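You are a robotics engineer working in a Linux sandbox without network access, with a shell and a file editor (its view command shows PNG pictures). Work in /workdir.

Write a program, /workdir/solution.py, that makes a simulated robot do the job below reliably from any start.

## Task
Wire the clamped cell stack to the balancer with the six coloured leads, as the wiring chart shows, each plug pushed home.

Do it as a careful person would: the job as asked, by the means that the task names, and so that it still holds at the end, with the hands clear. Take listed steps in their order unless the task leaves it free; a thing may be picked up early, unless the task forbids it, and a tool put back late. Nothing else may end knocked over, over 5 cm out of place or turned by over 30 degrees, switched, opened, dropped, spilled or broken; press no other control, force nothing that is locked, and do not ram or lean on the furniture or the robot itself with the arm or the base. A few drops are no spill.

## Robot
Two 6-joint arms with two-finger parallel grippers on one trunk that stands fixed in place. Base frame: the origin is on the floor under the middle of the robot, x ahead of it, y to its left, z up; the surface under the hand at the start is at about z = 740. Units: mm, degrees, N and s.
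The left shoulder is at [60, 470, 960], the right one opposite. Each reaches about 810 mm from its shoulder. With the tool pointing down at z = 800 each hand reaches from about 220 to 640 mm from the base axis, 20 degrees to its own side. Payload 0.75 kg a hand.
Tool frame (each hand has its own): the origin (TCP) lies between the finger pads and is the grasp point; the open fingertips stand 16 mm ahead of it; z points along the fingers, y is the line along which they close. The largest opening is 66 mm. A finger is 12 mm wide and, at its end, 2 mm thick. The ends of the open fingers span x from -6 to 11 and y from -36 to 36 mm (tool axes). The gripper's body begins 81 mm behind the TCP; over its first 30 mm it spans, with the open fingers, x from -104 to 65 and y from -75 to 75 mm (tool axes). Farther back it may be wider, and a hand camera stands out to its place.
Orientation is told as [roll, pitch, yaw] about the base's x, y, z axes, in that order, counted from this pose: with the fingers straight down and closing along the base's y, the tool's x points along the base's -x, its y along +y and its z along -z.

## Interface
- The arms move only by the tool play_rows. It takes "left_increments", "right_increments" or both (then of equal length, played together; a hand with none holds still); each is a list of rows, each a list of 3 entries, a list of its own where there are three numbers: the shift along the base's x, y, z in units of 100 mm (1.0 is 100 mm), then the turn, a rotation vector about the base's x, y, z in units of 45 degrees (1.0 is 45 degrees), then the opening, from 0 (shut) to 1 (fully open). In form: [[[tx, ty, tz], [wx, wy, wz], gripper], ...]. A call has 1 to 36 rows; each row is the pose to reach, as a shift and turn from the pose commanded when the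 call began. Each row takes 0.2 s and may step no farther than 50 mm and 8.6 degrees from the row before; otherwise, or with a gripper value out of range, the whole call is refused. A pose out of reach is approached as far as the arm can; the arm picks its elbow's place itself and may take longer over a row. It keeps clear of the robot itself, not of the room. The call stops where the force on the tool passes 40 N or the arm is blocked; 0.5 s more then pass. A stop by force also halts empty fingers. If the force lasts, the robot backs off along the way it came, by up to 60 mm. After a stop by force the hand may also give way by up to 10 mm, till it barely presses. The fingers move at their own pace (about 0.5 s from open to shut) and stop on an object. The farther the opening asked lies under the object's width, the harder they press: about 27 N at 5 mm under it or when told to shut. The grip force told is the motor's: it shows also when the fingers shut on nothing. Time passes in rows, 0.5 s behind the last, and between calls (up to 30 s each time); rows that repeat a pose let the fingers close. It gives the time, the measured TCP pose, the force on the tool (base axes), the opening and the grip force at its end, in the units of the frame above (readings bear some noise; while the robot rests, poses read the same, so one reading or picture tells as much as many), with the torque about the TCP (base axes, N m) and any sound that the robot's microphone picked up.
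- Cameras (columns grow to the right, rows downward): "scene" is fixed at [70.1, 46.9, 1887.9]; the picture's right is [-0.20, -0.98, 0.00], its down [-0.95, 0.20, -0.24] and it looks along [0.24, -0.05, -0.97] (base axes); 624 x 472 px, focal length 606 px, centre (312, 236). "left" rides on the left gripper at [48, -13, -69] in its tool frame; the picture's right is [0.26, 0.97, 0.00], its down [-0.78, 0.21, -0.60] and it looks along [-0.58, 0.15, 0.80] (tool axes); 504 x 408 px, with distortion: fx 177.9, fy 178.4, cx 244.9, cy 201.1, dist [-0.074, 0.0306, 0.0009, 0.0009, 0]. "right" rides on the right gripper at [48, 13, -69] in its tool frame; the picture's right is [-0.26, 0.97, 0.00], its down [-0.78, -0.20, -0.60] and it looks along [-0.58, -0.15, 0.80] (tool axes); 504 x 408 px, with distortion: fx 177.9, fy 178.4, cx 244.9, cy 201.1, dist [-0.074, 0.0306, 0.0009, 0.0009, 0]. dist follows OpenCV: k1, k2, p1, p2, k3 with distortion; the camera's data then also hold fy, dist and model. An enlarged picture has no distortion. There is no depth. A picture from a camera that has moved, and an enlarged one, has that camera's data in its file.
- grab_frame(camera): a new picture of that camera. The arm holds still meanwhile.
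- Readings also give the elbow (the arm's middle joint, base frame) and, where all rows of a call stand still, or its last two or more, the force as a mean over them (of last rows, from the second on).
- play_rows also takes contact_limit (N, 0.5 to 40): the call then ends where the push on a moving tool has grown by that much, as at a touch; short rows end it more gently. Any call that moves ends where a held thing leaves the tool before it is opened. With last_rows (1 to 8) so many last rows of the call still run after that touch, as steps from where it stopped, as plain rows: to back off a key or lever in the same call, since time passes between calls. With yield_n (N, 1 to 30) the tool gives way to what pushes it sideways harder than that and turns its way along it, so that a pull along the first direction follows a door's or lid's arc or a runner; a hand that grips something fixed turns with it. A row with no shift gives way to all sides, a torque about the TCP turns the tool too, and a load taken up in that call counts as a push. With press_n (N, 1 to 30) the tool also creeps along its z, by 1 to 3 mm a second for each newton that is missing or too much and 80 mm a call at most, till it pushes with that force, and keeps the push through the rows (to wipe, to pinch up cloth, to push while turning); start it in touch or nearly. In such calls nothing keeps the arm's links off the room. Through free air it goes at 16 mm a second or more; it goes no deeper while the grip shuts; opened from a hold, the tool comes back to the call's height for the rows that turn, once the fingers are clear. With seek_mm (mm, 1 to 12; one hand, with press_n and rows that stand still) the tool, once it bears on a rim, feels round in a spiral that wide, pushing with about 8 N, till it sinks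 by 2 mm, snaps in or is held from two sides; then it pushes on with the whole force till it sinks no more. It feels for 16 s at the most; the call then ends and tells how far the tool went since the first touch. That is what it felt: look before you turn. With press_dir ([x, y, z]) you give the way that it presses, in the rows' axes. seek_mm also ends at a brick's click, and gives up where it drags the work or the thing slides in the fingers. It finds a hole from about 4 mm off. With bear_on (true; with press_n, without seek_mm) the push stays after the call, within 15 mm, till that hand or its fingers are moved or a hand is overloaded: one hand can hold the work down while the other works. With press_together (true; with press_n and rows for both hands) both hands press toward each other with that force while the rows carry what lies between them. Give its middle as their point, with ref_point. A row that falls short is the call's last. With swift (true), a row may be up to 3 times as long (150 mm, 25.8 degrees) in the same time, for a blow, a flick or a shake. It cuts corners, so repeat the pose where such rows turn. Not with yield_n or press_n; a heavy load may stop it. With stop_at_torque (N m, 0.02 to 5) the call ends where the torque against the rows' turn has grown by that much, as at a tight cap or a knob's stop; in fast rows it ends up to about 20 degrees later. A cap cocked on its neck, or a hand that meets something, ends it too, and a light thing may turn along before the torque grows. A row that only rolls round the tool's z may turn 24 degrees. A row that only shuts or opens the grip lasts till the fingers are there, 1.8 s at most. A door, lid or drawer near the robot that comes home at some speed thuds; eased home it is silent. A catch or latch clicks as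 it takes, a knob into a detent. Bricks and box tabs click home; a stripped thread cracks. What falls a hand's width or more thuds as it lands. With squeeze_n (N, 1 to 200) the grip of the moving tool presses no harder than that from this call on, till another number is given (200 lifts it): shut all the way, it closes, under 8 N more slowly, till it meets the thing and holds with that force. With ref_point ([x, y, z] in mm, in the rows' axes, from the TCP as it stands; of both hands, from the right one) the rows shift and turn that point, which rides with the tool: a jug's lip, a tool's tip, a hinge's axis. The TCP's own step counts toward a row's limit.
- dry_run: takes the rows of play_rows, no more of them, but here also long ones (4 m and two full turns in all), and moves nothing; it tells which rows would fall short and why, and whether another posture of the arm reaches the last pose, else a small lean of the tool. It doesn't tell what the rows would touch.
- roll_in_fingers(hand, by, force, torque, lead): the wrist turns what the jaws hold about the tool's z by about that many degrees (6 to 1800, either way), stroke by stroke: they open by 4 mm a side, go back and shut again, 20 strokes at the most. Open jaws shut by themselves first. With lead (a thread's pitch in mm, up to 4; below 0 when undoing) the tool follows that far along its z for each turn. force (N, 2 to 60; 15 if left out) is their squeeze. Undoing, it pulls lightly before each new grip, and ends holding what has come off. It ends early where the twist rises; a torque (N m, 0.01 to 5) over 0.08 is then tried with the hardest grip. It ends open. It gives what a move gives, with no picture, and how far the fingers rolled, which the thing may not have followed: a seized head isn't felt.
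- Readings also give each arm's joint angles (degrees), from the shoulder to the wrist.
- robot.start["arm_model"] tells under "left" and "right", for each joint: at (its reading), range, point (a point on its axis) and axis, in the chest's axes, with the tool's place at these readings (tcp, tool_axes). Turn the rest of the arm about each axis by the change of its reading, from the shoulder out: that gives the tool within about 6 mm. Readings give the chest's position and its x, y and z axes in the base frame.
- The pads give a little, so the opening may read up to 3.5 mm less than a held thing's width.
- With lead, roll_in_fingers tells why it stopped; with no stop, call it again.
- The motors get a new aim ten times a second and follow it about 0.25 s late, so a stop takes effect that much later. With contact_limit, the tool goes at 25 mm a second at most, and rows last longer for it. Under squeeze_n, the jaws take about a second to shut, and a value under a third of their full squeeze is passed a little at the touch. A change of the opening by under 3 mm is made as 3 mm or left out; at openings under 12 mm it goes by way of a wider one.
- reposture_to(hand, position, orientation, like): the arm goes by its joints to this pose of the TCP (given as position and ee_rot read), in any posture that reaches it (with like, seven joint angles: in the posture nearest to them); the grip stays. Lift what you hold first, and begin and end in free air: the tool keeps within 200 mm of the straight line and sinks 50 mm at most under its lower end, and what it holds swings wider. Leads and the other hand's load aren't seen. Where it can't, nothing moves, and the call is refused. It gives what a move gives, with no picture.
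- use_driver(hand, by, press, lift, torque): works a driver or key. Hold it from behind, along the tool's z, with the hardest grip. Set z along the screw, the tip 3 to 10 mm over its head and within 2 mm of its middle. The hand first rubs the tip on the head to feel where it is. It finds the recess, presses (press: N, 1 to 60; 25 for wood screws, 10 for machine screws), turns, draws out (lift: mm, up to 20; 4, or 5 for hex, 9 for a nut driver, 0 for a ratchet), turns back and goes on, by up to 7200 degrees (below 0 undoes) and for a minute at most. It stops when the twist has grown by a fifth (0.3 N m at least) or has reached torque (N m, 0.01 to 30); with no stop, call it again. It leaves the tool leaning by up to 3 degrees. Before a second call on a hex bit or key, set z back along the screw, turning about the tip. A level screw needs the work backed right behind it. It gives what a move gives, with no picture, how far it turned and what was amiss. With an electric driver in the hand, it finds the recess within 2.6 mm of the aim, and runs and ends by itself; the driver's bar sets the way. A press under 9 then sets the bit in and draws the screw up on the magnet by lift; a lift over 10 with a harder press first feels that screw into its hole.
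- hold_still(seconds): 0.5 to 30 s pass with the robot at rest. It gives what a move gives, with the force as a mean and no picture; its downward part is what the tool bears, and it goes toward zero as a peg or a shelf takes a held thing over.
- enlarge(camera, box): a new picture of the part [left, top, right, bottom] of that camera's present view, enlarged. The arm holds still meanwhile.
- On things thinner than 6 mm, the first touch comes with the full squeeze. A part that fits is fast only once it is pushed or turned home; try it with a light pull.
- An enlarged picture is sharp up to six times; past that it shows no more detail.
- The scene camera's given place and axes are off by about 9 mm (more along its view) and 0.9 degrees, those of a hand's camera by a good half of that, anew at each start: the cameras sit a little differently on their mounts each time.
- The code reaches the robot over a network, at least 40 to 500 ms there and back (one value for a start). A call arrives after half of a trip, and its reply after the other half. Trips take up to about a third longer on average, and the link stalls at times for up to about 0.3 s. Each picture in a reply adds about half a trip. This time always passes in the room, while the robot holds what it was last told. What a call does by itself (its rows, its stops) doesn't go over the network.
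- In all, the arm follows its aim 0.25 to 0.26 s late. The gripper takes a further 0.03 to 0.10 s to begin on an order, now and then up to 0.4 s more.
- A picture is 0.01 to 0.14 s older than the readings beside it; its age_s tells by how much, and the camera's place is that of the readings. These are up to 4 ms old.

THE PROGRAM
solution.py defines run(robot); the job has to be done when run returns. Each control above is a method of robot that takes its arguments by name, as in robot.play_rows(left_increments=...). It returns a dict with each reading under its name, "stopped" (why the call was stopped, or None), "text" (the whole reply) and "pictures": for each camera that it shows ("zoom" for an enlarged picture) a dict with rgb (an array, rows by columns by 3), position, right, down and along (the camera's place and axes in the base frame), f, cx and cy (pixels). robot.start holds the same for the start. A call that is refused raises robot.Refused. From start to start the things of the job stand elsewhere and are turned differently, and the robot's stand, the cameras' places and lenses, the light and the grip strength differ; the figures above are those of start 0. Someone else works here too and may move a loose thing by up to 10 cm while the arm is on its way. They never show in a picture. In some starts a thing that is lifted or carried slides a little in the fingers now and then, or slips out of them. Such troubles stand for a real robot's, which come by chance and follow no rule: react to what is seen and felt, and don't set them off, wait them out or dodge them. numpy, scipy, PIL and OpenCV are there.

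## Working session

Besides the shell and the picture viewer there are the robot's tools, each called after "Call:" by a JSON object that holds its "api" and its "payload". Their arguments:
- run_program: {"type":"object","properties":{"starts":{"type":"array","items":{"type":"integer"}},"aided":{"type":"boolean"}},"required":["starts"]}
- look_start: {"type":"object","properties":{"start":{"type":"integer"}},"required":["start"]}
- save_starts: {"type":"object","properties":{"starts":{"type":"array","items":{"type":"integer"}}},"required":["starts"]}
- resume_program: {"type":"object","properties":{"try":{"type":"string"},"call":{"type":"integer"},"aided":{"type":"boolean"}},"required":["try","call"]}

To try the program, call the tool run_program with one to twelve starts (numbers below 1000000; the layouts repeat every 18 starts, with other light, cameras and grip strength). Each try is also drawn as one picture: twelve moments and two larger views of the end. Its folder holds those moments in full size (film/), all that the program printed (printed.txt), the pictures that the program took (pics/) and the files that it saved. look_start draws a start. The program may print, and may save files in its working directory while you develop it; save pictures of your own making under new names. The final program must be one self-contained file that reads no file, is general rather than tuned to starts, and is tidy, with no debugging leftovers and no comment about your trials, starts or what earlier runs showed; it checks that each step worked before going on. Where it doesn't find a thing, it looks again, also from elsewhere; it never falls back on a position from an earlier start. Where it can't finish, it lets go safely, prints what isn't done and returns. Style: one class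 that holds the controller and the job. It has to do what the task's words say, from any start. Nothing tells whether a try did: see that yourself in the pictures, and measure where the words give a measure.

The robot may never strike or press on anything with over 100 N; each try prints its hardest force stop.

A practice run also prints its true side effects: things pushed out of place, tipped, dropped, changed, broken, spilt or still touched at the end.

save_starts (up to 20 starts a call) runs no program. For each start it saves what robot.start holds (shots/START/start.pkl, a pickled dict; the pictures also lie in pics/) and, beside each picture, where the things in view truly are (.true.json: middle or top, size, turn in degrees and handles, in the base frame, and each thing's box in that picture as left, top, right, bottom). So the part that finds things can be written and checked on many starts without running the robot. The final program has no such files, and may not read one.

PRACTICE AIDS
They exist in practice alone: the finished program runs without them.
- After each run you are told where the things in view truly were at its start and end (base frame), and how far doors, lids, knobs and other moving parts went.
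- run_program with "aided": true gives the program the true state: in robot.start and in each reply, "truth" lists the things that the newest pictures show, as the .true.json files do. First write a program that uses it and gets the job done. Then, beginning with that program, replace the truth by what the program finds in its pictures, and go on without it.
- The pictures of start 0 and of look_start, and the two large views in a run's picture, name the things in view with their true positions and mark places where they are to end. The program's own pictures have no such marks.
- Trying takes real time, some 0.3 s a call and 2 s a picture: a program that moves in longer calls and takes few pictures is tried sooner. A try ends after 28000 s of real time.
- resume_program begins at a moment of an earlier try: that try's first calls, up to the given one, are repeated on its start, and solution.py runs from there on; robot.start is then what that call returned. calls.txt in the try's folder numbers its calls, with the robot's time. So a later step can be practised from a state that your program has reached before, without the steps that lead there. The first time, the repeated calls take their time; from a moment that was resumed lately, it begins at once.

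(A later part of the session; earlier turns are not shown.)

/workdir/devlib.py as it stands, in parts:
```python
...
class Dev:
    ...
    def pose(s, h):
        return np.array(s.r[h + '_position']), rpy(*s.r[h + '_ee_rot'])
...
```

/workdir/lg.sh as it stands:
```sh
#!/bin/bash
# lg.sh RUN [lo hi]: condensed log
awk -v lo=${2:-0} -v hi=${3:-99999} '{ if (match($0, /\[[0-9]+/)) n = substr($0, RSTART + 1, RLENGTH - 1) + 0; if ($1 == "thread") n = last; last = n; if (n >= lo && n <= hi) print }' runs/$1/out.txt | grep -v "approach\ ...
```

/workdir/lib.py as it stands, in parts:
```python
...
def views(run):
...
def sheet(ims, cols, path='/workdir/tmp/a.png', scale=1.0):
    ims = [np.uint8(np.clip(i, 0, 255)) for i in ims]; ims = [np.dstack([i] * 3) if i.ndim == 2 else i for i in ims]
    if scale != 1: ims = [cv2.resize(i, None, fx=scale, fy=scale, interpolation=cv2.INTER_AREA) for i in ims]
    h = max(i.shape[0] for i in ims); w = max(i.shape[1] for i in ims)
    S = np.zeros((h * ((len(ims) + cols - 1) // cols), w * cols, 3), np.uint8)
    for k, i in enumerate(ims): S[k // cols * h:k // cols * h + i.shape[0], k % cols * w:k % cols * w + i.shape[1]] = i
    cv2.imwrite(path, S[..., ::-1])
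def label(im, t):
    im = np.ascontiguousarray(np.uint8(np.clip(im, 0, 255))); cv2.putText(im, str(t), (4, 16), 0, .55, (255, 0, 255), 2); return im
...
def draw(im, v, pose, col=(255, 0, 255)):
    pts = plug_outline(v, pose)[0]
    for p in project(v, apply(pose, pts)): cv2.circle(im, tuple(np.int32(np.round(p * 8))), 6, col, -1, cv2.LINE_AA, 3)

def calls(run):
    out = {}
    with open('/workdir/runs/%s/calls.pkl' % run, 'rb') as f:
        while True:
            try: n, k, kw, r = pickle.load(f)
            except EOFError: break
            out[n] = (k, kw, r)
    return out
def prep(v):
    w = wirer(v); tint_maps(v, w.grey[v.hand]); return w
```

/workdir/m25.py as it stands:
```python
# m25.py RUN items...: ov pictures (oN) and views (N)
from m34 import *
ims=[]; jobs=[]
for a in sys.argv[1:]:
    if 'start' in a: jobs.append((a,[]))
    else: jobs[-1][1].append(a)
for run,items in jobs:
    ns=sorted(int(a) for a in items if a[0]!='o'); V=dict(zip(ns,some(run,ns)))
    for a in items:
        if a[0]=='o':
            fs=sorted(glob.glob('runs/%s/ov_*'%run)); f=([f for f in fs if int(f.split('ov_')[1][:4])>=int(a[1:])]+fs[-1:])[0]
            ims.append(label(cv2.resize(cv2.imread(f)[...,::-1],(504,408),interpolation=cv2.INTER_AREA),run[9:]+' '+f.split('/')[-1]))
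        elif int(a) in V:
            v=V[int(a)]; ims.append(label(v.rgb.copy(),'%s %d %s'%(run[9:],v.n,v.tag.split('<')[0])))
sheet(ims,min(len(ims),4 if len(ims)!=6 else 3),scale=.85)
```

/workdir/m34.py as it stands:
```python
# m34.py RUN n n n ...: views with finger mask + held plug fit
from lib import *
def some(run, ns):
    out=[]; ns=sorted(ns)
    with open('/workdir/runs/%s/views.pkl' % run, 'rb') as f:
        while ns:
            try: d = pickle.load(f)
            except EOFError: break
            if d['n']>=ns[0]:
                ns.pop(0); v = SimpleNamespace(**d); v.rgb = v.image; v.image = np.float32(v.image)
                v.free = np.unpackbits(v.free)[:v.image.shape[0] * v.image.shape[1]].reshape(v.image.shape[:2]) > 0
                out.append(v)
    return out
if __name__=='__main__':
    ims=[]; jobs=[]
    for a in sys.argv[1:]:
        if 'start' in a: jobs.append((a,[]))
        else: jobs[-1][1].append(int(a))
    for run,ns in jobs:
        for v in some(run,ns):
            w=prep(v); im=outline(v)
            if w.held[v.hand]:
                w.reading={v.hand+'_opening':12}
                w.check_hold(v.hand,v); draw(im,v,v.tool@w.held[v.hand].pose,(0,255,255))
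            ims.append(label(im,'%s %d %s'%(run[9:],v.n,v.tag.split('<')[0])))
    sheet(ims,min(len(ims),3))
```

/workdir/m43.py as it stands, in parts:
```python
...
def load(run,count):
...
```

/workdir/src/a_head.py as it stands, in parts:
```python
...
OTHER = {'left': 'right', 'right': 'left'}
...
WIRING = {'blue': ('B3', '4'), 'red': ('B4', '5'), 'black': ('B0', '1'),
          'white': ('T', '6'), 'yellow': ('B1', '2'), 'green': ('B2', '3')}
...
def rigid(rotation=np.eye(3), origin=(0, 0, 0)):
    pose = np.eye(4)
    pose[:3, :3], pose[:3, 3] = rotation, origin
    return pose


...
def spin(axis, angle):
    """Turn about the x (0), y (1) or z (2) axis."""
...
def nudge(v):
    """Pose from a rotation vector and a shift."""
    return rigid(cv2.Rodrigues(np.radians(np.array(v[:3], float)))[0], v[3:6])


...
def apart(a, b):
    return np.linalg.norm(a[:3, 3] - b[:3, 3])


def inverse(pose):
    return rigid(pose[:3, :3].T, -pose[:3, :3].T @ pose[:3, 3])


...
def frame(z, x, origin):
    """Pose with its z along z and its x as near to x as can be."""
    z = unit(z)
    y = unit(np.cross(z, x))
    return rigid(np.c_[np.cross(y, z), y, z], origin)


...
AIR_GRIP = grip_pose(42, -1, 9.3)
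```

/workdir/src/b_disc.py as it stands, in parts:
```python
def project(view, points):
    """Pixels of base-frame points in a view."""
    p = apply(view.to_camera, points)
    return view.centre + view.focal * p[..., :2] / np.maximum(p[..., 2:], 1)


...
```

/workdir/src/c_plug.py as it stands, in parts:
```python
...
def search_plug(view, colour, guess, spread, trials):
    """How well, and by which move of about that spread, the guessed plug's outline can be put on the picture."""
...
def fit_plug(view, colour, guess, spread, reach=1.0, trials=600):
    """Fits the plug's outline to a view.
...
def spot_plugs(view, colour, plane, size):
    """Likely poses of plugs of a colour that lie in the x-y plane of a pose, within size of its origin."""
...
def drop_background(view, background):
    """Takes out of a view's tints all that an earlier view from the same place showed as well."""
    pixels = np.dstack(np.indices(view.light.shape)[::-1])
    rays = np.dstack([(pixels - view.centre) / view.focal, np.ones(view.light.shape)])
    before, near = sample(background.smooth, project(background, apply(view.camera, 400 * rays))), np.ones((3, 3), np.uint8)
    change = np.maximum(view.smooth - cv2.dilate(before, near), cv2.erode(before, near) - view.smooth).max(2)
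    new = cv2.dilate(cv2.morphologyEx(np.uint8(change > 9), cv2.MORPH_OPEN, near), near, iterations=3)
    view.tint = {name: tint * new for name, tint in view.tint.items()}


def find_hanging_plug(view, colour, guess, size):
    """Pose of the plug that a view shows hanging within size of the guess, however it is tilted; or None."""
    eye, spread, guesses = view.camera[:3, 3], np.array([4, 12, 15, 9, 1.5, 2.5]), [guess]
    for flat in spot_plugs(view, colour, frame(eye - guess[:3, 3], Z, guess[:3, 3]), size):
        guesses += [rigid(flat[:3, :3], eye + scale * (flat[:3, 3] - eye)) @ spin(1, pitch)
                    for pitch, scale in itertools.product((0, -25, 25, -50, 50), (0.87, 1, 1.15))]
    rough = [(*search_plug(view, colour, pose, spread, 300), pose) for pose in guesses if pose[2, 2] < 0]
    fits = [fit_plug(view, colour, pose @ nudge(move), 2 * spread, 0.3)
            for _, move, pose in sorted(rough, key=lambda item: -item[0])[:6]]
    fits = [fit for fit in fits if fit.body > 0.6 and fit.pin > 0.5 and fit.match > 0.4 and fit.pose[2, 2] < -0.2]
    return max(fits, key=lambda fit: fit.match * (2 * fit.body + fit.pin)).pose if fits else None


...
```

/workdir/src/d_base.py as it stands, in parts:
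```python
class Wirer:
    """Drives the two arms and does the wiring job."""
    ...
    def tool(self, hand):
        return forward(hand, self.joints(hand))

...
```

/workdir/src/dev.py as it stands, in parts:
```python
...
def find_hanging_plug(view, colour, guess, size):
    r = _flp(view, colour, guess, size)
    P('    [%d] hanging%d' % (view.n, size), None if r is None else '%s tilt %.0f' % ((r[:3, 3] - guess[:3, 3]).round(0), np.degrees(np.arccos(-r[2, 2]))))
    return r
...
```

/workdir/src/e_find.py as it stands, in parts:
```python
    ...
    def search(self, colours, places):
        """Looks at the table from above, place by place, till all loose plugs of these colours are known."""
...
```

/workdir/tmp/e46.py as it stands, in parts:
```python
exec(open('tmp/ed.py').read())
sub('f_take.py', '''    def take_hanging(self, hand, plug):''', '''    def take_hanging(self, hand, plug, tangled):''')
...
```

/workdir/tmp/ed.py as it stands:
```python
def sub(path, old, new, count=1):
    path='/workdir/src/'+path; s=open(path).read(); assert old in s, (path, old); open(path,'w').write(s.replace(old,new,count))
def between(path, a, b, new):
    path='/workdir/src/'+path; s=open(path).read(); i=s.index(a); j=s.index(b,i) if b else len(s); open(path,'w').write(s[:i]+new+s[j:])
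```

```bash
cd /workdir && echo 157; W=175 ./lg.sh 044_start157 340 560; echo 147; grep -n "thread T" runs/044_start147/out.txt; W=175 ./lg.sh 044_start147 400 500; grep -c "change_over" runs/044_start*/out.txt
```

```text
157
   [351] heard: snap
[350-351] rock['left'] -> None 15 z -16.5
[349-352] press_home['left'] -> None True z -16.3
[349-354] seat['left', 'B0'] -> True snap True gap -0.2
[356-358] back_out['left'] -> None z 274 tool_z [ 0.01 -0.03 -1.  ]
[359-376] thread 1 True az-75 q[  21.   51.   72.   59.   67. -117.] tip [ 0.2  1.9 -9.2] tilt [-0.   2.2] lean39.3 corner[-5.9  0.4  0.6] 
[377-378] rock['right'] -> None 15 z -14.7
   [379] heard: snap
[378-379] rock['right'] -> None 18 z -17.4
[376-380] press_home['right'] -> None True z -17.0
[384-385] shut_on['right', 'black'] -> True op 12.0 miss [10.  -0.3  1.4]
[382-385] grip_anew['right'] -> True 
[376-385] seat['right', '1'] -> False snap True gap 2.1
   [386] heard: pop
[385-387] rock['right'] -> None -10 z 48.4
[385-387] draw_out['right', '1'] -> True 
[392-392] check_hold['right'] -> False lean42.1 corner[-4.  -0.1  8.7] yaw-1.2 roll-0.1 op11.8
[397-398] sweep['right'] -> True 
[389-413] thread 1 True az-75 q[  22.   51.   72.   55.   64. -112.] tip [  0.    0.4 -10.7] tilt [0.1 0. ] lean41.7 corner[-4.1 -0.2  8.9] 
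[416-417] shut_on['right', 'black'] -> True op 12.0 miss [5.8 0.2 5.2]
[414-417] grip_anew['right'] -> True 
   [419] heard: snap
[418-419] rock['right'] -> None 15 z -17.4
[417-420] press_home['right'] -> None True z -17.2
[413-422] seat['right', '1'] -> True snap True gap None
[424-427] back_out['right'] -> None z 258 tool_z [ 0.17  0.11 -0.98]
[359-428] connect['right'] -> True 
[428-431] aim[] -> * c12 left op28 lean44 st0 at [-110.  261. -116.] az-173 lit12
[436-437] shut_on['left', 'white'] -> True op 11.8 miss [ 0.6 -1.   1.5]
[431-439] pick[] -> True 
[439-440] hoist['left'] -> True 
[428-440] fetch['white'] -> True 
    [448] hanging110 None
    [455] hanging110 None
    [462] hanging110 None
    [471] hanging110 None
    [478] hanging110 None
    [485] hanging110 None
[440-485] catch['right'] -> False 
[486-487] hoist['left'] -> True 
[493-497] back_out['left'] -> None z 258 tool_z [ 0.  0. -1.]
[485-498] lay_down['left'] -> None 
[498-523] refind['white'] -> True 
[523-525] aim[] -> * c12 left op28 lean44 st0 at [ -69.  181. -116.] az-144 lit19
[530-531] shut_on['left', 'white'] -> True op 11.8 miss [-0.3  0.3  0.9]
[525-533] pick[] -> True 
[533-534] hoist['left'] -> True 
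[498-534] fetch['white'] -> True 
    [542] hanging110 None
    [549] hanging110 [18. -5. -5.] tilt 3
    [552] hanging50 [-1. -4.  1.] tilt 2
[557-558] shut_on['right', 'white'] -> True op 11.8 miss [-0.4  0.2  0.3]
[559-563] draw_apart['right'] -> True F [[1.6, -0.8, 4.0], [8.0, 3.4, 2.5]]
[534-563] catch['right'] -> True 
[428-622] wire['white'] -> None 
147
189:[426-446] thread T True az60 q[  28.   46.   63.   47.   78. -106.] tip [  0.   -0.3 -10.6] tilt [-0.  -0.8] lean45.0 corner[-5.3  0.2  2.2] 
210:[458-476] thread T True az60 q[  28.   44.   64.   47.   77. -105.] tip [ 1.   0.7 -9.5] tilt [2.7 3.2] lean40.1 corner[-8.8  0.2 -3.5] 
[401-402] hoist['left'] -> True 
    [410] hanging110 [12. -7. -5.] tilt 3
    [412] hanging50 [ 2. -1. -1.] tilt 2
[417-418] shut_on['right', 'white'] -> True op 12.0 miss [-0.3 -0.4  0.9]
[421-423] stand_by[] -> True F [[0.8, -0.8, 1.2], [-0.5, -0.5, -4.9]]
[419-423] draw_apart['right'] -> True F [[0.8, -0.8, 1.2], [-0.5, -0.5, -4.9]]
[402-423] catch['right'] -> True 
[423-424] stand_by[] -> True F [[0.9, 1.3, 2.8], [-2.4, -0.9, -3.5]]
[426-446] thread T True az60 q[  28.   46.   63.   47.   78. -106.] tip [  0.   -0.3 -10.6] tilt [-0.  -0.8] lean45.0 corner[-5.3  0.2  2.2] 
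   [448] heard: snap
[447-448] rock['left'] -> None 15 z -16.7
[446-449] press_home['left'] -> None True z -16.4
[453-454] shut_on['left', 'white'] -> True op 12.0 miss [ 1.2  0.5 -0.3]
[451-454] grip_anew['left'] -> True 
[446-454] seat['left', 'T'] -> False snap True gap 3.2
   [455] heard: pop
[454-456] rock['left'] -> None -10 z 50.8
[454-456] draw_out['left', 'T'] -> True 
[466-467] sweep['left'] -> True 
[458-476] thread T True az60 q[  28.   44.   64.   47.   77. -105.] tip [ 1.   0.7 -9.5] tilt [2.7 3.2] lean40.1 corner[-8.8  0.2 -3.5] 
   [478] heard: snap
[477-478] rock['left'] -> None 15 z -16.3
[476-479] press_home['left'] -> None True z -16.2
[476-481] seat['left', 'T'] -> True snap True gap -0.1
[483-485] back_out['left'] -> None z 265 tool_z [ 0.17 -0.13 -0.98]
[426-486] connect['left'] -> True 
[486-504] thread 6 True az-45 q[  23.   46.   81.   47.   80. -133.] tip [  0.8  -0.5 -10.5] tilt [0.2 1.8] lean41.2 corner[-9.4 -0.1 -1.3] 
[486-515] connect['right'] -> True 
runs/044_start145/out.txt:2
runs/044_start147/out.txt:1
runs/044_start148/out.txt:3
runs/044_start149/out.txt:2
runs/044_start150/out.txt:4
runs/044_start151/out.txt:1
runs/044_start152/out.txt:1
runs/044_start153/out.txt:0
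runs/044_start154/out.txt:2
runs/044_start155/out.txt:3
runs/044_start156/out.txt:1
runs/044_start157/out.txt:2
```

```bash
cd /workdir && python3 m25.py 044_start157 448 455 462 471 478 485 542 549 044_start145 440 447 454 463
```

```text
(no output)
```

View /workdir/tmp/a.png

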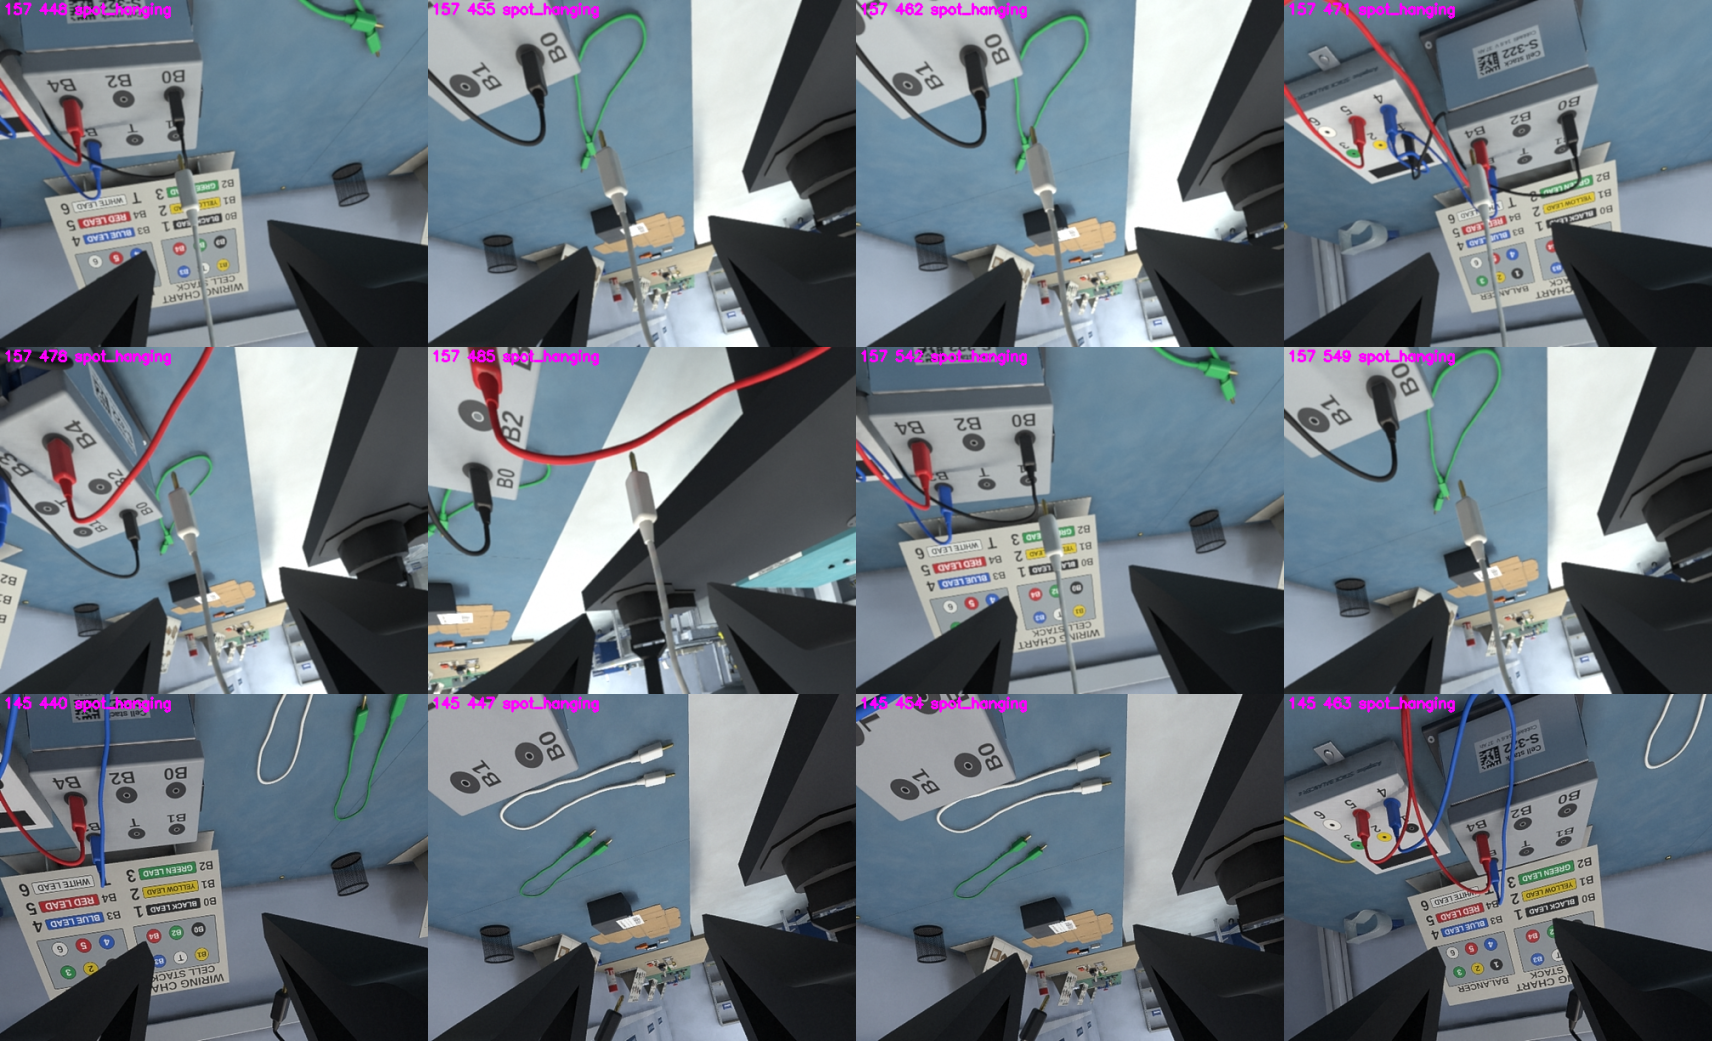

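```bash
cd /workdir && cat > m68.py <<'EOF'
from lib import *
out=[]
for d in sorted(glob.glob('runs/04[0124]_start*')):
    prev=None
    with open(d+'/views.pkl','rb') as f:
        while True:
            try: x=pickle.load(f)
            except EOFError: break
            if x['tag'].startswith('spot_hanging'):
                if prev is None: prev=x
                else:
                    st=pickle.loads(x['state']); c=st['held'][OTHER[x['hand']]]
                    if c: out.append((d[5:],c.colour,prev,x))
                    prev=None
pickle.dump(out,open('tmp/spots.pkl','wb')); print(len(out))
EOF
python3 m68.py; cat > m69.py <<'EOF'
import lib
from lib import *
def mk(d):
    v=SimpleNamespace(**d); v.rgb=v.image; v.image=np.float32(v.image); v.free=np.unpackbits(v.free)[:v.image.shape[0]*v.image.shape[1]].reshape(v.image.shape[:2])>0; w=prep(v); return v,w
def setup(item):
    run,c,b,x=item; b,_=mk(b); v,w=mk(x); drop_background(v,b); return v,w,frame(-Z,X,v.target)
if __name__=='__main__':
    S=pickle.load(open('tmp/spots.pkl','rb')); ims=[]
    for it in S:
        if it[0]=='044_start157' and it[1]=='white':
            v,w,g=setup(it); eye=v.camera[:3,3]
            fl=spot_plugs(v,'white',frame(eye-g[:3,3],Z,g[:3,3]),110); r=find_hanging_plug(v,'white',g,110)
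            print(v.n,len(fl),r is not None, w.grey[v.hand])
            u=project(v,g[:3,3]).astype(int); sl=np.s_[max(u[1]-120,0):u[1]+100,max(u[0]-110,0):u[0]+110]
            ims+=[label(v.rgb[sl],v.n),255*np.dstack([v.tint['white'],v.tint['neutral'],v.tint['brass']])[sl]]
    sheet(ims,6,scale=1.4)
EOF
python3 m69.py
```

```text
525
448 0 False [186.48 191.15 191.75]
455 1 False [186.48 191.15 191.75]
462 1 False [186.48 191.15 191.75]
471 0 False [186.48 191.15 191.75]
478 1 False [186.48 191.15 191.75]
485 1 False [186.48 191.15 191.75]
542 0 False [186.48 191.15 191.75]
549 0 True [186.48 191.15 191.75]
```

View /workdir/tmp/a.png

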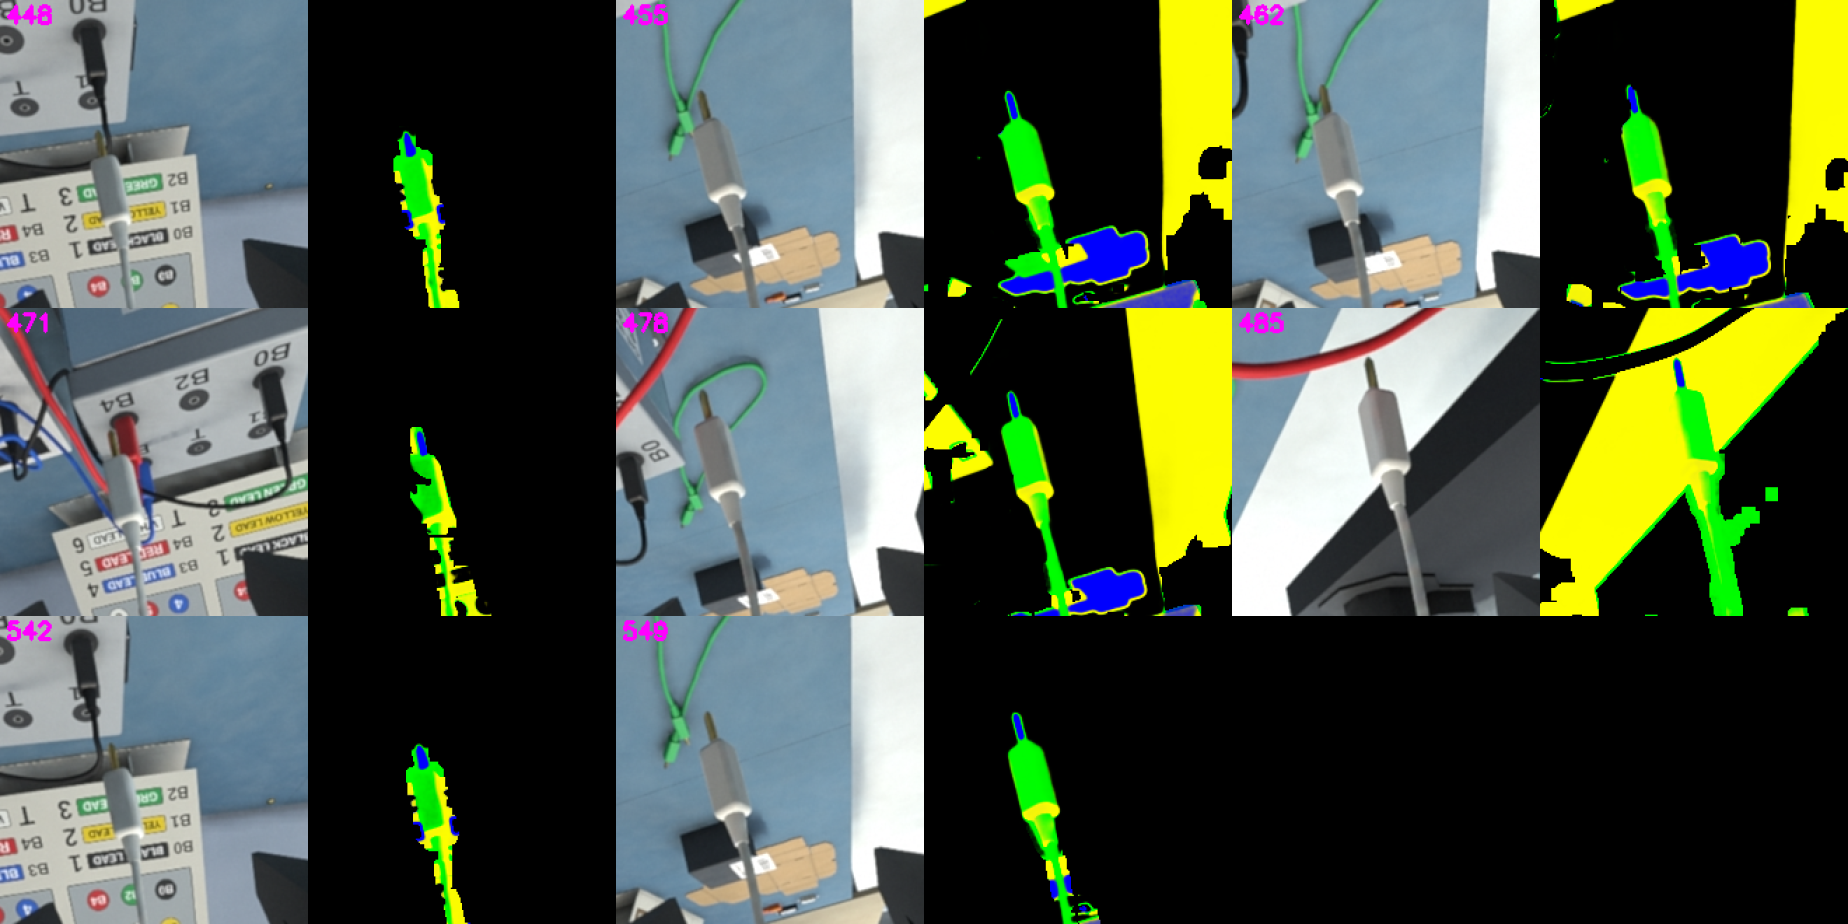

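```bash
cd /workdir && nproc && cat > m70.py <<'EOF'
import os; os.environ['OMP_NUM_THREADS']='1'; os.environ['OPENBLAS_NUM_THREADS']='1'
from m69 import *
import multiprocessing as mp
cv2.setNumThreads(1)
S=pickle.load(open('tmp/spots.pkl','rb'))
def f(i):
    v,w,g=setup(S[i]); r=find_hanging_plug(v,S[i][1],g,110)
    return r
if __name__=='__main__':
    with mp.Pool(os.cpu_count()) as p: R=p.map(f,range(len(S)),4)
    pickle.dump(R,open('tmp/spots_%s.pkl'%sys.argv[1],'wb'))
    for c in WIRING: print(c,sum(r is not None for r,s in zip(R,S) if s[1]==c),sum(s[1]==c for s in S))
EOF
time python3 m70.py old
```

```text
2
blue 76 93
red 53 53
black 127 148
white 70 110
yellow 63 64
green 57 57
real	3m14.918s
user	6m18.673s
sys	0m4.956s
```

```bash
cd /workdir && cat > tmp/e47.py <<'EOF'
exec(open('tmp/ed.py').read())
sub('c_plug.py', '''    change = np.maximum(view.smooth''', '''    before *= np.median((view.smooth + 1) / (before + 1))
    change = np.maximum(view.smooth''')
sub('c_plug.py', '''however it is tilted; or None."""
    eye, spread, guesses = view.camera[:3, 3], np.array([4, 12, 15, 9, 1.5, 2.5]), [guess]
    for flat in spot_plugs(view, colour, frame(eye - guess[:3, 3], Z, guess[:3, 3]), size):
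''', '''however it is tilted; or None.

    A white plug that hangs shows its shaded side, which looks grey.
    """
    eye, spread, guesses = view.camera[:3, 3], np.array([4, 12, 15, 9, 1.5, 2.5]), [guess]
    for flat in spot_plugs(view, 'neutral' if colour == 'white' else colour, frame(eye - guess[:3, 3], Z, guess[:3, 3]), size):
''')
EOF
python3 tmp/e47.py && time python3 m70.py new && cat > m71.py <<'EOF'
from lib import *
S=pickle.load(open('tmp/spots.pkl','rb')); A,B=(pickle.load(open('tmp/spots_%s.pkl'%k,'rb')) for k in sys.argv[1:3])
for i,(s,a,b) in enumerate(zip(S,A,B)):
    if b is None: print(i,s[0],s[3]['n'],s[1],'LOST' if a is not None else 'none')
    elif a is not None and apart(a,b)>4: print(i,s[0],s[3]['n'],s[1],'moved',(b-a)[:3,3].round(0))
EOF
python3 m71.py old new | awk '{printf "%s | ", $0} NR%3==0{print ""}'
```

```text
blue 77 93
red 53 53
black 127 148
white 109 110
yellow 63 64
green 57 57
6 040_start113 570 white moved [-1. -4.  3.] | 12 040_start114 184 blue none | 20 040_start114 428 black none | 
21 040_start114 435 black none | 22 040_start114 442 black none | 23 040_start114 449 black none | 
44 040_start116 724 white moved [-16.   2.   9.] | 45 040_start116 734 white moved [-0. -6.  4.] | 46 040_start116 825 yellow moved [ 4.  1. -3.] | 
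52 040_start117 475 white moved [ 24.  -1. -10.] | 59 040_start118 522 white moved [-35.  -5.  13.] | 68 040_start119 581 white moved [-1. -7.  4.] | 
69 040_start119 677 yellow none | 80 040_start120 635 white moved [-16.   2.  11.] | 81 040_start120 669 white LOST | 
93 040_start121 553 white moved [ -2. -16.   8.] | 95 040_start121 678 yellow moved [ 15.   2. -10.] | 103 040_start122 524 white moved [ -1. -11.   5.] | 
111 040_start123 435 green moved [-8.  1.  4.] | 113 040_start123 569 white moved [18. -2. -6.] | 119 040_start124 366 green moved [ 5. -1. -2.] | 
121 040_start124 515 white moved [-19.   1.  10.] | 133 041_start125 553 yellow moved [ 6.  1. -3.] | 137 041_start126 126 blue none | 
138 041_start126 133 blue none | 139 041_start126 139 blue none | 140 041_start126 148 blue none | 
141 041_start126 155 blue none | 142 041_start126 162 blue none | 148 041_start126 472 white moved [-1. -7.  2.] | 
150 041_start126 654 green moved [17. -0. -7.] | 155 041_start127 207 blue none | 156 041_start127 214 blue none | 
157 041_start127 221 blue none | 158 041_start127 230 blue none | 159 041_start127 237 blue none | 
160 041_start127 244 blue none | 175 041_start128 152 blue none | 189 041_start129 412 white moved [12. -0. -7.] | 
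208 041_start131 400 white moved [-46.   0.  24.] | 211 041_start132 92 blue none | 213 041_start132 142 blue moved [ 28.   3. -10.] | 
218 041_start132 470 white moved [-1. -7.  4.] | 225 041_start133 384 black moved [-9.  1.  4.] | 228 041_start133 515 white moved [ -3. -10.   5.] | 
235 041_start134 451 white moved [-16.   2.   8.] | 242 041_start135 393 white moved [-1. -5.  2.] | 269 042_start138 449 white moved [-21.   2.   7.] | 
282 042_start139 593 white moved [-2. -7.  2.] | 291 042_start140 439 white moved [13. -3. -8.] | 295 042_start140 472 white moved [ -1. -11.   5.] | 
313 042_start142 408 white moved [-18.   1.   7.] | 324 042_start143 468 white moved [-1. -9.  4.] | 346 042_start145 407 black none | 
347 042_start145 414 black none | 348 042_start145 423 black none | 349 042_start145 430 black none | 
350 042_start145 437 black none | 363 042_start146 443 white moved [-1. -9.  4.] | 371 042_start147 354 black none | 
372 042_start147 361 black none | 373 042_start147 370 black none | 374 042_start147 377 black none | 
375 042_start147 384 black none | 376 042_start147 459 white moved [-13.   1.   7.] | 399 044_start145 440 black none | 
400 044_start145 447 black none | 401 044_start145 454 black none | 402 044_start145 463 black none | 
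403 044_start145 470 black none | 404 044_start145 477 black none | 426 044_start148 541 white moved [-19.  -2.   9.] | 
427 044_start148 561 white moved [-1. -8.  3.] | 439 044_start150 96 blue none | 452 044_start150 605 white moved [-1. -7.  3.] | 
477 044_start153 417 white moved [ 5. -1. -3.] | 478 044_start153 531 yellow moved [10.  2. -7.] | 486 044_start154 448 white moved [-16.  -2.   8.] | 
505 044_start156 472 black none | 507 044_start156 572 white moved [-19.   2.  10.] | 521 044_start157 549 white moved [-1. -7.  4.] | 
real	3m30.338s
user	6m47.297s
sys	0m6.114s
```

```bash
cd /workdir && python3 - <<'EOF'
from lib import *
import re
S=pickle.load(open('tmp/spots.pkl','rb')); A,B=(pickle.load(open('tmp/spots_%s.pkl'%k,'rb')) for k in ('old','new'))
# reference: where the plug was shut on next
EA,EB=[],[]; CC={}
for s,a,b in zip(S,A,B):
    run,c,_,x=s
    if b is None or (a is not None and apart(a,b)<4): continue
    txt=open('runs/%s/out.txt'%run).read(); h=x['hand']
    m=[int(k) for k in re.findall(r"\[\d+-(\d+)\] shut_on\['%s', '%s'\] -> True"%(h,c),txt) if x['n']<int(k)<x['n']+32]
    if not m: continue
    if run not in CC: CC[run]=calls(run)
    w=Wirer.__new__(Wirer); vars(w).update(pickle.loads(x['state'])); w.reading=CC[run][m[0]][2]; ref=w.tool(h)@inverse(AIR_GRIP)
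    if a is not None: EA.append((apart(a,ref),apart(b,ref)))
    else: EB.append(apart(b,ref))
EA=np.array(EA); print(np.median(EA,0),EA.max(0),len(EA)); print(EA.T.round(0)); print(np.round(EB))
EOF
```

```text
[6.81 5.31] [32.49 52.71] 25
[[ 7.  8. 18. 14.  3. 32.  9.  4.  7. 13.  5. 12.  4. 11.  2. 10.  6.  3. 13.  7.  7.  6.  3.  6.  3.]
 [ 1.  3.  2.  1. 53.  4.  1.  7.  6. 32.  1. 32.  8.  2. 20.  4.  5. 18. 33.  5.  2. 18. 21. 28.  5.]]
[28. 14. 59. 15. 11. 15.  6. 10. 10. 13. 24. 22. 95. 91.  8. 11.  8. 52.  9. 20. 32. 37. 28. 51. 13. 27. 23. 26.]
```

```bash
cd /workdir && cat > m72.py <<'EOF'
from m69 import *
import re
S=pickle.load(open('tmp/spots.pkl','rb')); B=pickle.load(open('tmp/spots_%s.pkl'%sys.argv[1],'rb'))
CC={}; ims=[]; E={c:[] for c in WIRING}; REF={}
for i,(s,b) in enumerate(zip(S,B)):
    run,c,_,x=s
    txt=open('runs/%s/out.txt'%run).read(); h=x['hand']
    m=[int(k) for k in re.findall(r"\[\d+-(\d+)\] shut_on\['%s', '%s'\] -> True"%(h,c),txt) if x['n']<int(k)<x['n']+32]
    if not m or re.search(r"\[(%s)-\d+\] offer"%'|'.join(map(str,range(x['n'],m[0]))),txt): continue
    if run not in CC: CC={run:calls(run)}
    w=Wirer.__new__(Wirer); vars(w).update(pickle.loads(x['state'])); w.reading=CC[run][m[0]][2]; ref=w.tool(h)@inverse(AIR_GRIP); REF[i]=ref
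    if b is None: continue
    E[c].append(apart(b,ref))
    if apart(b,ref)>27:
        v,w,g=setup(s); im=v.rgb.copy(); draw(im,v,b); u=project(v,b[:3,3]).astype(int); sl=np.s_[max(u[1]-90,0):u[1]+90,max(u[0]-90,0):u[0]+90]
        ims.append(label(im[sl],'%d %s %.0f'%(i,run[9:],apart(b,ref))))
pickle.dump(REF,open('tmp/spots_ref.pkl','wb'))
for c in E: print(c,len(E[c]),np.percentile(E[c],[50,75,90,100]).round(0))
sheet(ims[:24],6,scale=1.6)
EOF
python3 m72.py new
```

```text
blue 60 [ 3.  5.  7. 32.]
red 41 [4. 5. 6. 9.]
black 73 [ 4.  6.  9. 23.]
white 72 [ 6. 20. 31. 59.]
yellow 43 [ 3.  5.  6. 18.]
green 42 [4. 4. 5. 9.]
```

View /workdir/tmp/a.png

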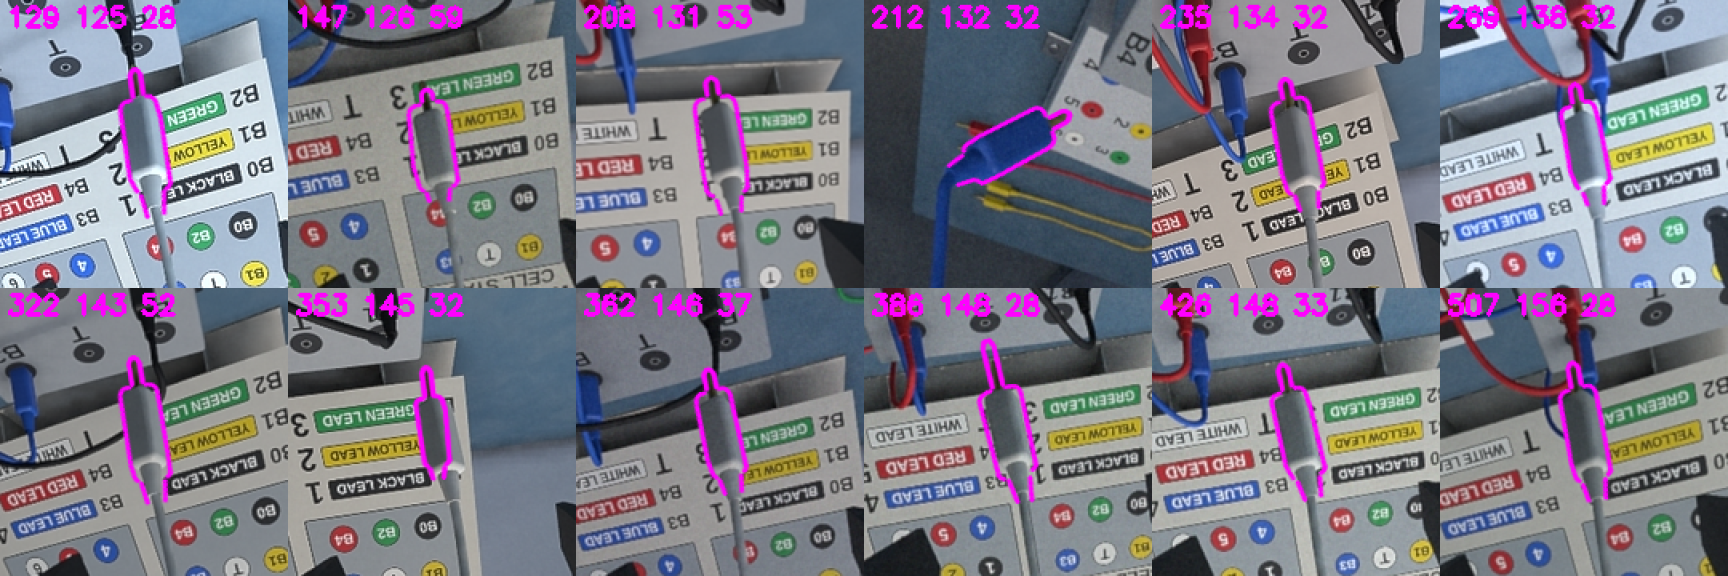

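```bash
cd /workdir && cat > m73.py <<'EOF'
import os; os.environ['OMP_NUM_THREADS']='1'; os.environ['OPENBLAS_NUM_THREADS']='1'
from m69 import *
import multiprocessing as mp
cv2.setNumThreads(1)
S=pickle.load(open('tmp/spots.pkl','rb')); REF=pickle.load(open('tmp/spots_ref.pkl','rb'))
def cands(view,colour,guess,size,seed):
    eye, spread, guesses = view.camera[:3, 3], np.array([4, 12, 15, 9, 1.5, 2.5]), [guess]
    for flat in spot_plugs(view, seed, frame(eye - guess[:3, 3], Z, guess[:3, 3]), size):
        guesses += [rigid(flat[:3, :3], eye + scale * (flat[:3, 3] - eye)) @ spin(1, pitch)
                    for pitch, scale in itertools.product((0, -25, 25, -50, 50), (0.87, 1, 1.15))]
    rough = [(*search_plug(view, colour, pose, spread, 300), pose) for pose in guesses if pose[2, 2] < 0]
    fits = [fit_plug(view, colour, pose @ nudge(move), 2 * spread, 0.3) for _, move, pose in sorted(rough, key=lambda item: -item[0])[:6]]
    fits = [fit for fit in fits if fit.body > 0.6 and fit.pin > 0.5 and fit.match > 0.4 and fit.pose[2, 2] < -0.2]
    return max(fits, key=lambda fit: fit.match * (2 * fit.body + fit.pin)) if fits else None
def f(i):
    v,w,g=setup(S[i]); return i,[cands(v,'white',g,110,s) for s in ('white','neutral')]
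if __name__=='__main__':
    with mp.Pool(2) as p: R=p.map(f,[i for i,s in enumerate(S) if s[1]=='white'],4)
    pickle.dump(R,open('tmp/white.pkl','wb'))
    print('exposure only',sum(r[0] is not None for i,r in R),len(R),[ (S[i][3]['n'],r[0] is not None, r[1] and round(r[1].match,2)) for i,r in R if S[i][0]=='044_start157'])
    for k in (0,1):
        L=sorted((round(r[k].match,2),round(apart(r[k].pose,REF[i]))) for i,r in R if r[k] and i in REF); print(k,L)
    print(sorted(round(r[1].match,2) for i,r in R if r[1]))
EOF
python3 m73.py
```

```text
exposure only 80 110 [(448, False, np.float64(0.71)), (455, False, np.float64(0.72)), (462, False, np.float64(0.73)), (471, False, np.float64(0.69)), (478, False, np.float64(0.69)), (485, True, np.float64(0.81)), (542, False, np.float64(0.61)), (549, True, np.float64(0.77))]
0 [(np.float64(0.46), 20), (np.float64(0.51), 24), (np.float64(0.52), 10), (np.float64(0.53), 15), (np.float64(0.54), 17), (np.float64(0.57), 26), (np.float64(0.58), 21), (np.float64(0.59), 11), (np.float64(0.6), 1), (np.float64(0.6), 3), (np.float64(0.6), 7), (np.float64(0.61), 6), (np.float64(0.61), 11), (np.float64(0.63), 2), (np.float64(0.63), 10), (np.float64(0.66), 14), (np.float64(0.67), 16), (np.float64(0.67), 24), (np.float64(0.68), 1), (np.float64(0.68), 4), (np.float64(0.68), 7), (np.float64(0.68), 13), (np.float64(0.69), 3), (np.float64(0.69), 3), (np.float64(0.69), 7), (np.float64(0.69), 9), (np.float64(0.7), 5), (np.float64(0.71), 2), (np.float64(0.71), 3), (np.float64(0.71), 8), (np.float64(0.71), 9), (np.float64(0.72), 3), (np.float64(0.72), 6), (np.float64(0.72), 9), (np.float64(0.72), 10), (np.float64(0.73), 1), (np.float64(0.73), 1), (np.float64(0.73), 1), (np.float64(0.73), 2), (np.float64(0.73), 3), (np.float64(0.73), 5), (np.float64(0.73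), 6), (np.float64(0.74), 1), (np.float64(0.75), 4), (np.float64(0.75), 8), (np.float64(0.76), 7), (np.float64(0.76), 10), (np.float64(0.76), 11), (np.float64(0.78), 1), (np.float64(0.78), 4), (np.float64(0.8), 3), (np.float64(0.81), 5), (np.float64(0.82), 3), (np.float64(0.83), 3), (np.float64(0.83), 4)]
1 [(np.float64(0.47), 32), (np.float64(0.53), 53), (np.float64(0.54), 28), (np.float64(0.54), 28), (np.float64(0.56), 4), (np.float64(0.58), 18), (np.float64(0.59), 10), (np.float64(0.6), 21), (np.float64(0.61), 26), (np.float64(0.61), 32), (np.float64(0.62), 2), (np.float64(0.62), 8), (np.float64(0.62), 11), (np.float64(0.62), 23), (np.float64(0.62), 52), (np.float64(0.62), 59), (np.float64(0.63), 28), (np.float64(0.64), 2), (np.float64(0.64), 20), (np.float64(0.65), 20), (np.float64(0.65), 24), (np.float64(0.65), 27), (np.float64(0.65), 37), (np.float64(0.66), 14), (np.float64(0.67), 2), (np.float64(0.67), 11), (np.float64(0.67), 33), (np.float64(0.68), 5), (np.float64(0.69), 1), (np.float64(0.69), 2), (np.float64(0.69), 2), (np.float64(0.69), 6), (np.float64(0.69), 32), (np.float64(0.7), 1), (np.float64(0.7), 22), (np.float64(0.71), 1), (np.float64(0.71), 2), (np.float64(0.71), 4), (np.float64(0.71), 6), (np.float64(0.71), 9), (np.float64(0.72), 1), (np.float64(0.72), 3), (np.float64(0.72), 6), (np.float64(0.72), 6), (np.float64(0.72), 13), (np.float64(0.72), 13), (np.float64(0.72), 15), (np.float64(0.73), 2), (np.float64(0.73), 4), (np.float64(0.73), 6), (np.float64(0.74), 1), (np.float64(0.74), 1), (np.float64(0.74), 1), (np.float64(0.75), 8), (np.float64(0.75), 10), (np.float64(0.75), 15), (np.float64(0.76), 2), (np.float64(0.76), 2), (np.float64(0.76), 6), (np.float64(0.77), 2), (np.float64(0.77), 4), (np.float64(0.77), 5), (np.float64(0.77), 5), (np.float64(0.78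), 1), (np.float64(0.78), 8), (np.float64(0.79), 2), (np.float64(0.79), 4), (np.float64(0.8), 3), (np.float64(0.8), 9), (np.float64(0.81), 3), (np.float64(0.83), 3), (np.float64(0.83), 5)]
[np.float64(0.47), np.float64(0.53), np.float64(0.54), np.float64(0.54), np.float64(0.55), np.float64(0.56), np.float64(0.58), np.float64(0.59), np.float64(0.6), np.float64(0.6), np.float64(0.61), np.float64(0.61), np.float64(0.61), np.float64(0.62), np.float64(0.62), np.float64(0.62), np.float64(0.62), np.float64(0.62), np.float64(0.62), np.float64(0.63), np.float64(0.64), np.float64(0.64), np.float64(0.64), np.float64(0.65), np.float64(0.65), np.float64(0.65), np.float64(0.65), np.float64(0.65), np.float64(0.65), np.float64(0.65), np.float64(0.66), np.float64(0.66), np.float64(0.67), np.float64(0.67), np.float64(0.67), np.float64(0.67), np.float64(0.68), np.float64(0.69), np.float64(0.69), np.float64(0.69), np.float64(0.69), np.float64(0.69), np.float64(0.69), np.float64(0.69), np.float64(0.69), np.float64(0.69), np.float64(0.69), np.float64(0.69), np.float64(0.7), np.float64(0.7), np.float64(0.7), np.float64(0.7), np.float64(0.7), np.float64(0.7), np.float64(0.7), np.float64(0.7), np.float64(0.71), np.float64(0.71), np.float64(0.71), np.float64(0.71), np.float64(0.71), np.float64(0.71), np.float64(0.71), np.float64(0.72), np.float64(0.72), np.float64(0.72), np.float64(0.72), np.float64(0.72), np.float64(0.72), np.float64(0.72), np.float64(0.72), np.float64(0.72), np.float64(0.72), np.float64(0.73), np.float64(0.73), np.float64(0.73), np.float64(0.73), np.float64(0.73), np.float64(0.74), np.float64(0.74), np.float64(0.74), np.float64(0.74), np.float64(0.75), np.float64(0.75), np.float64(0.75), np.float64(0.75), np.float64(0.76), np.float64(0.76), np.float64(0.76), np.float64(0.76), np.float64(0.77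), np.float64(0.77), np.float64(0.77), np.float64(0.77), np.float64(0.77), np.float64(0.78), np.float64(0.78), np.float64(0.78), np.float64(0.79), np.float64(0.79), np.float64(0.8), np.float64(0.8), np.float64(0.8), np.float64(0.81), np.float64(0.81), np.float64(0.83), np.float64(0.83), np.float64(0.83), np.float64(0.83)]
```

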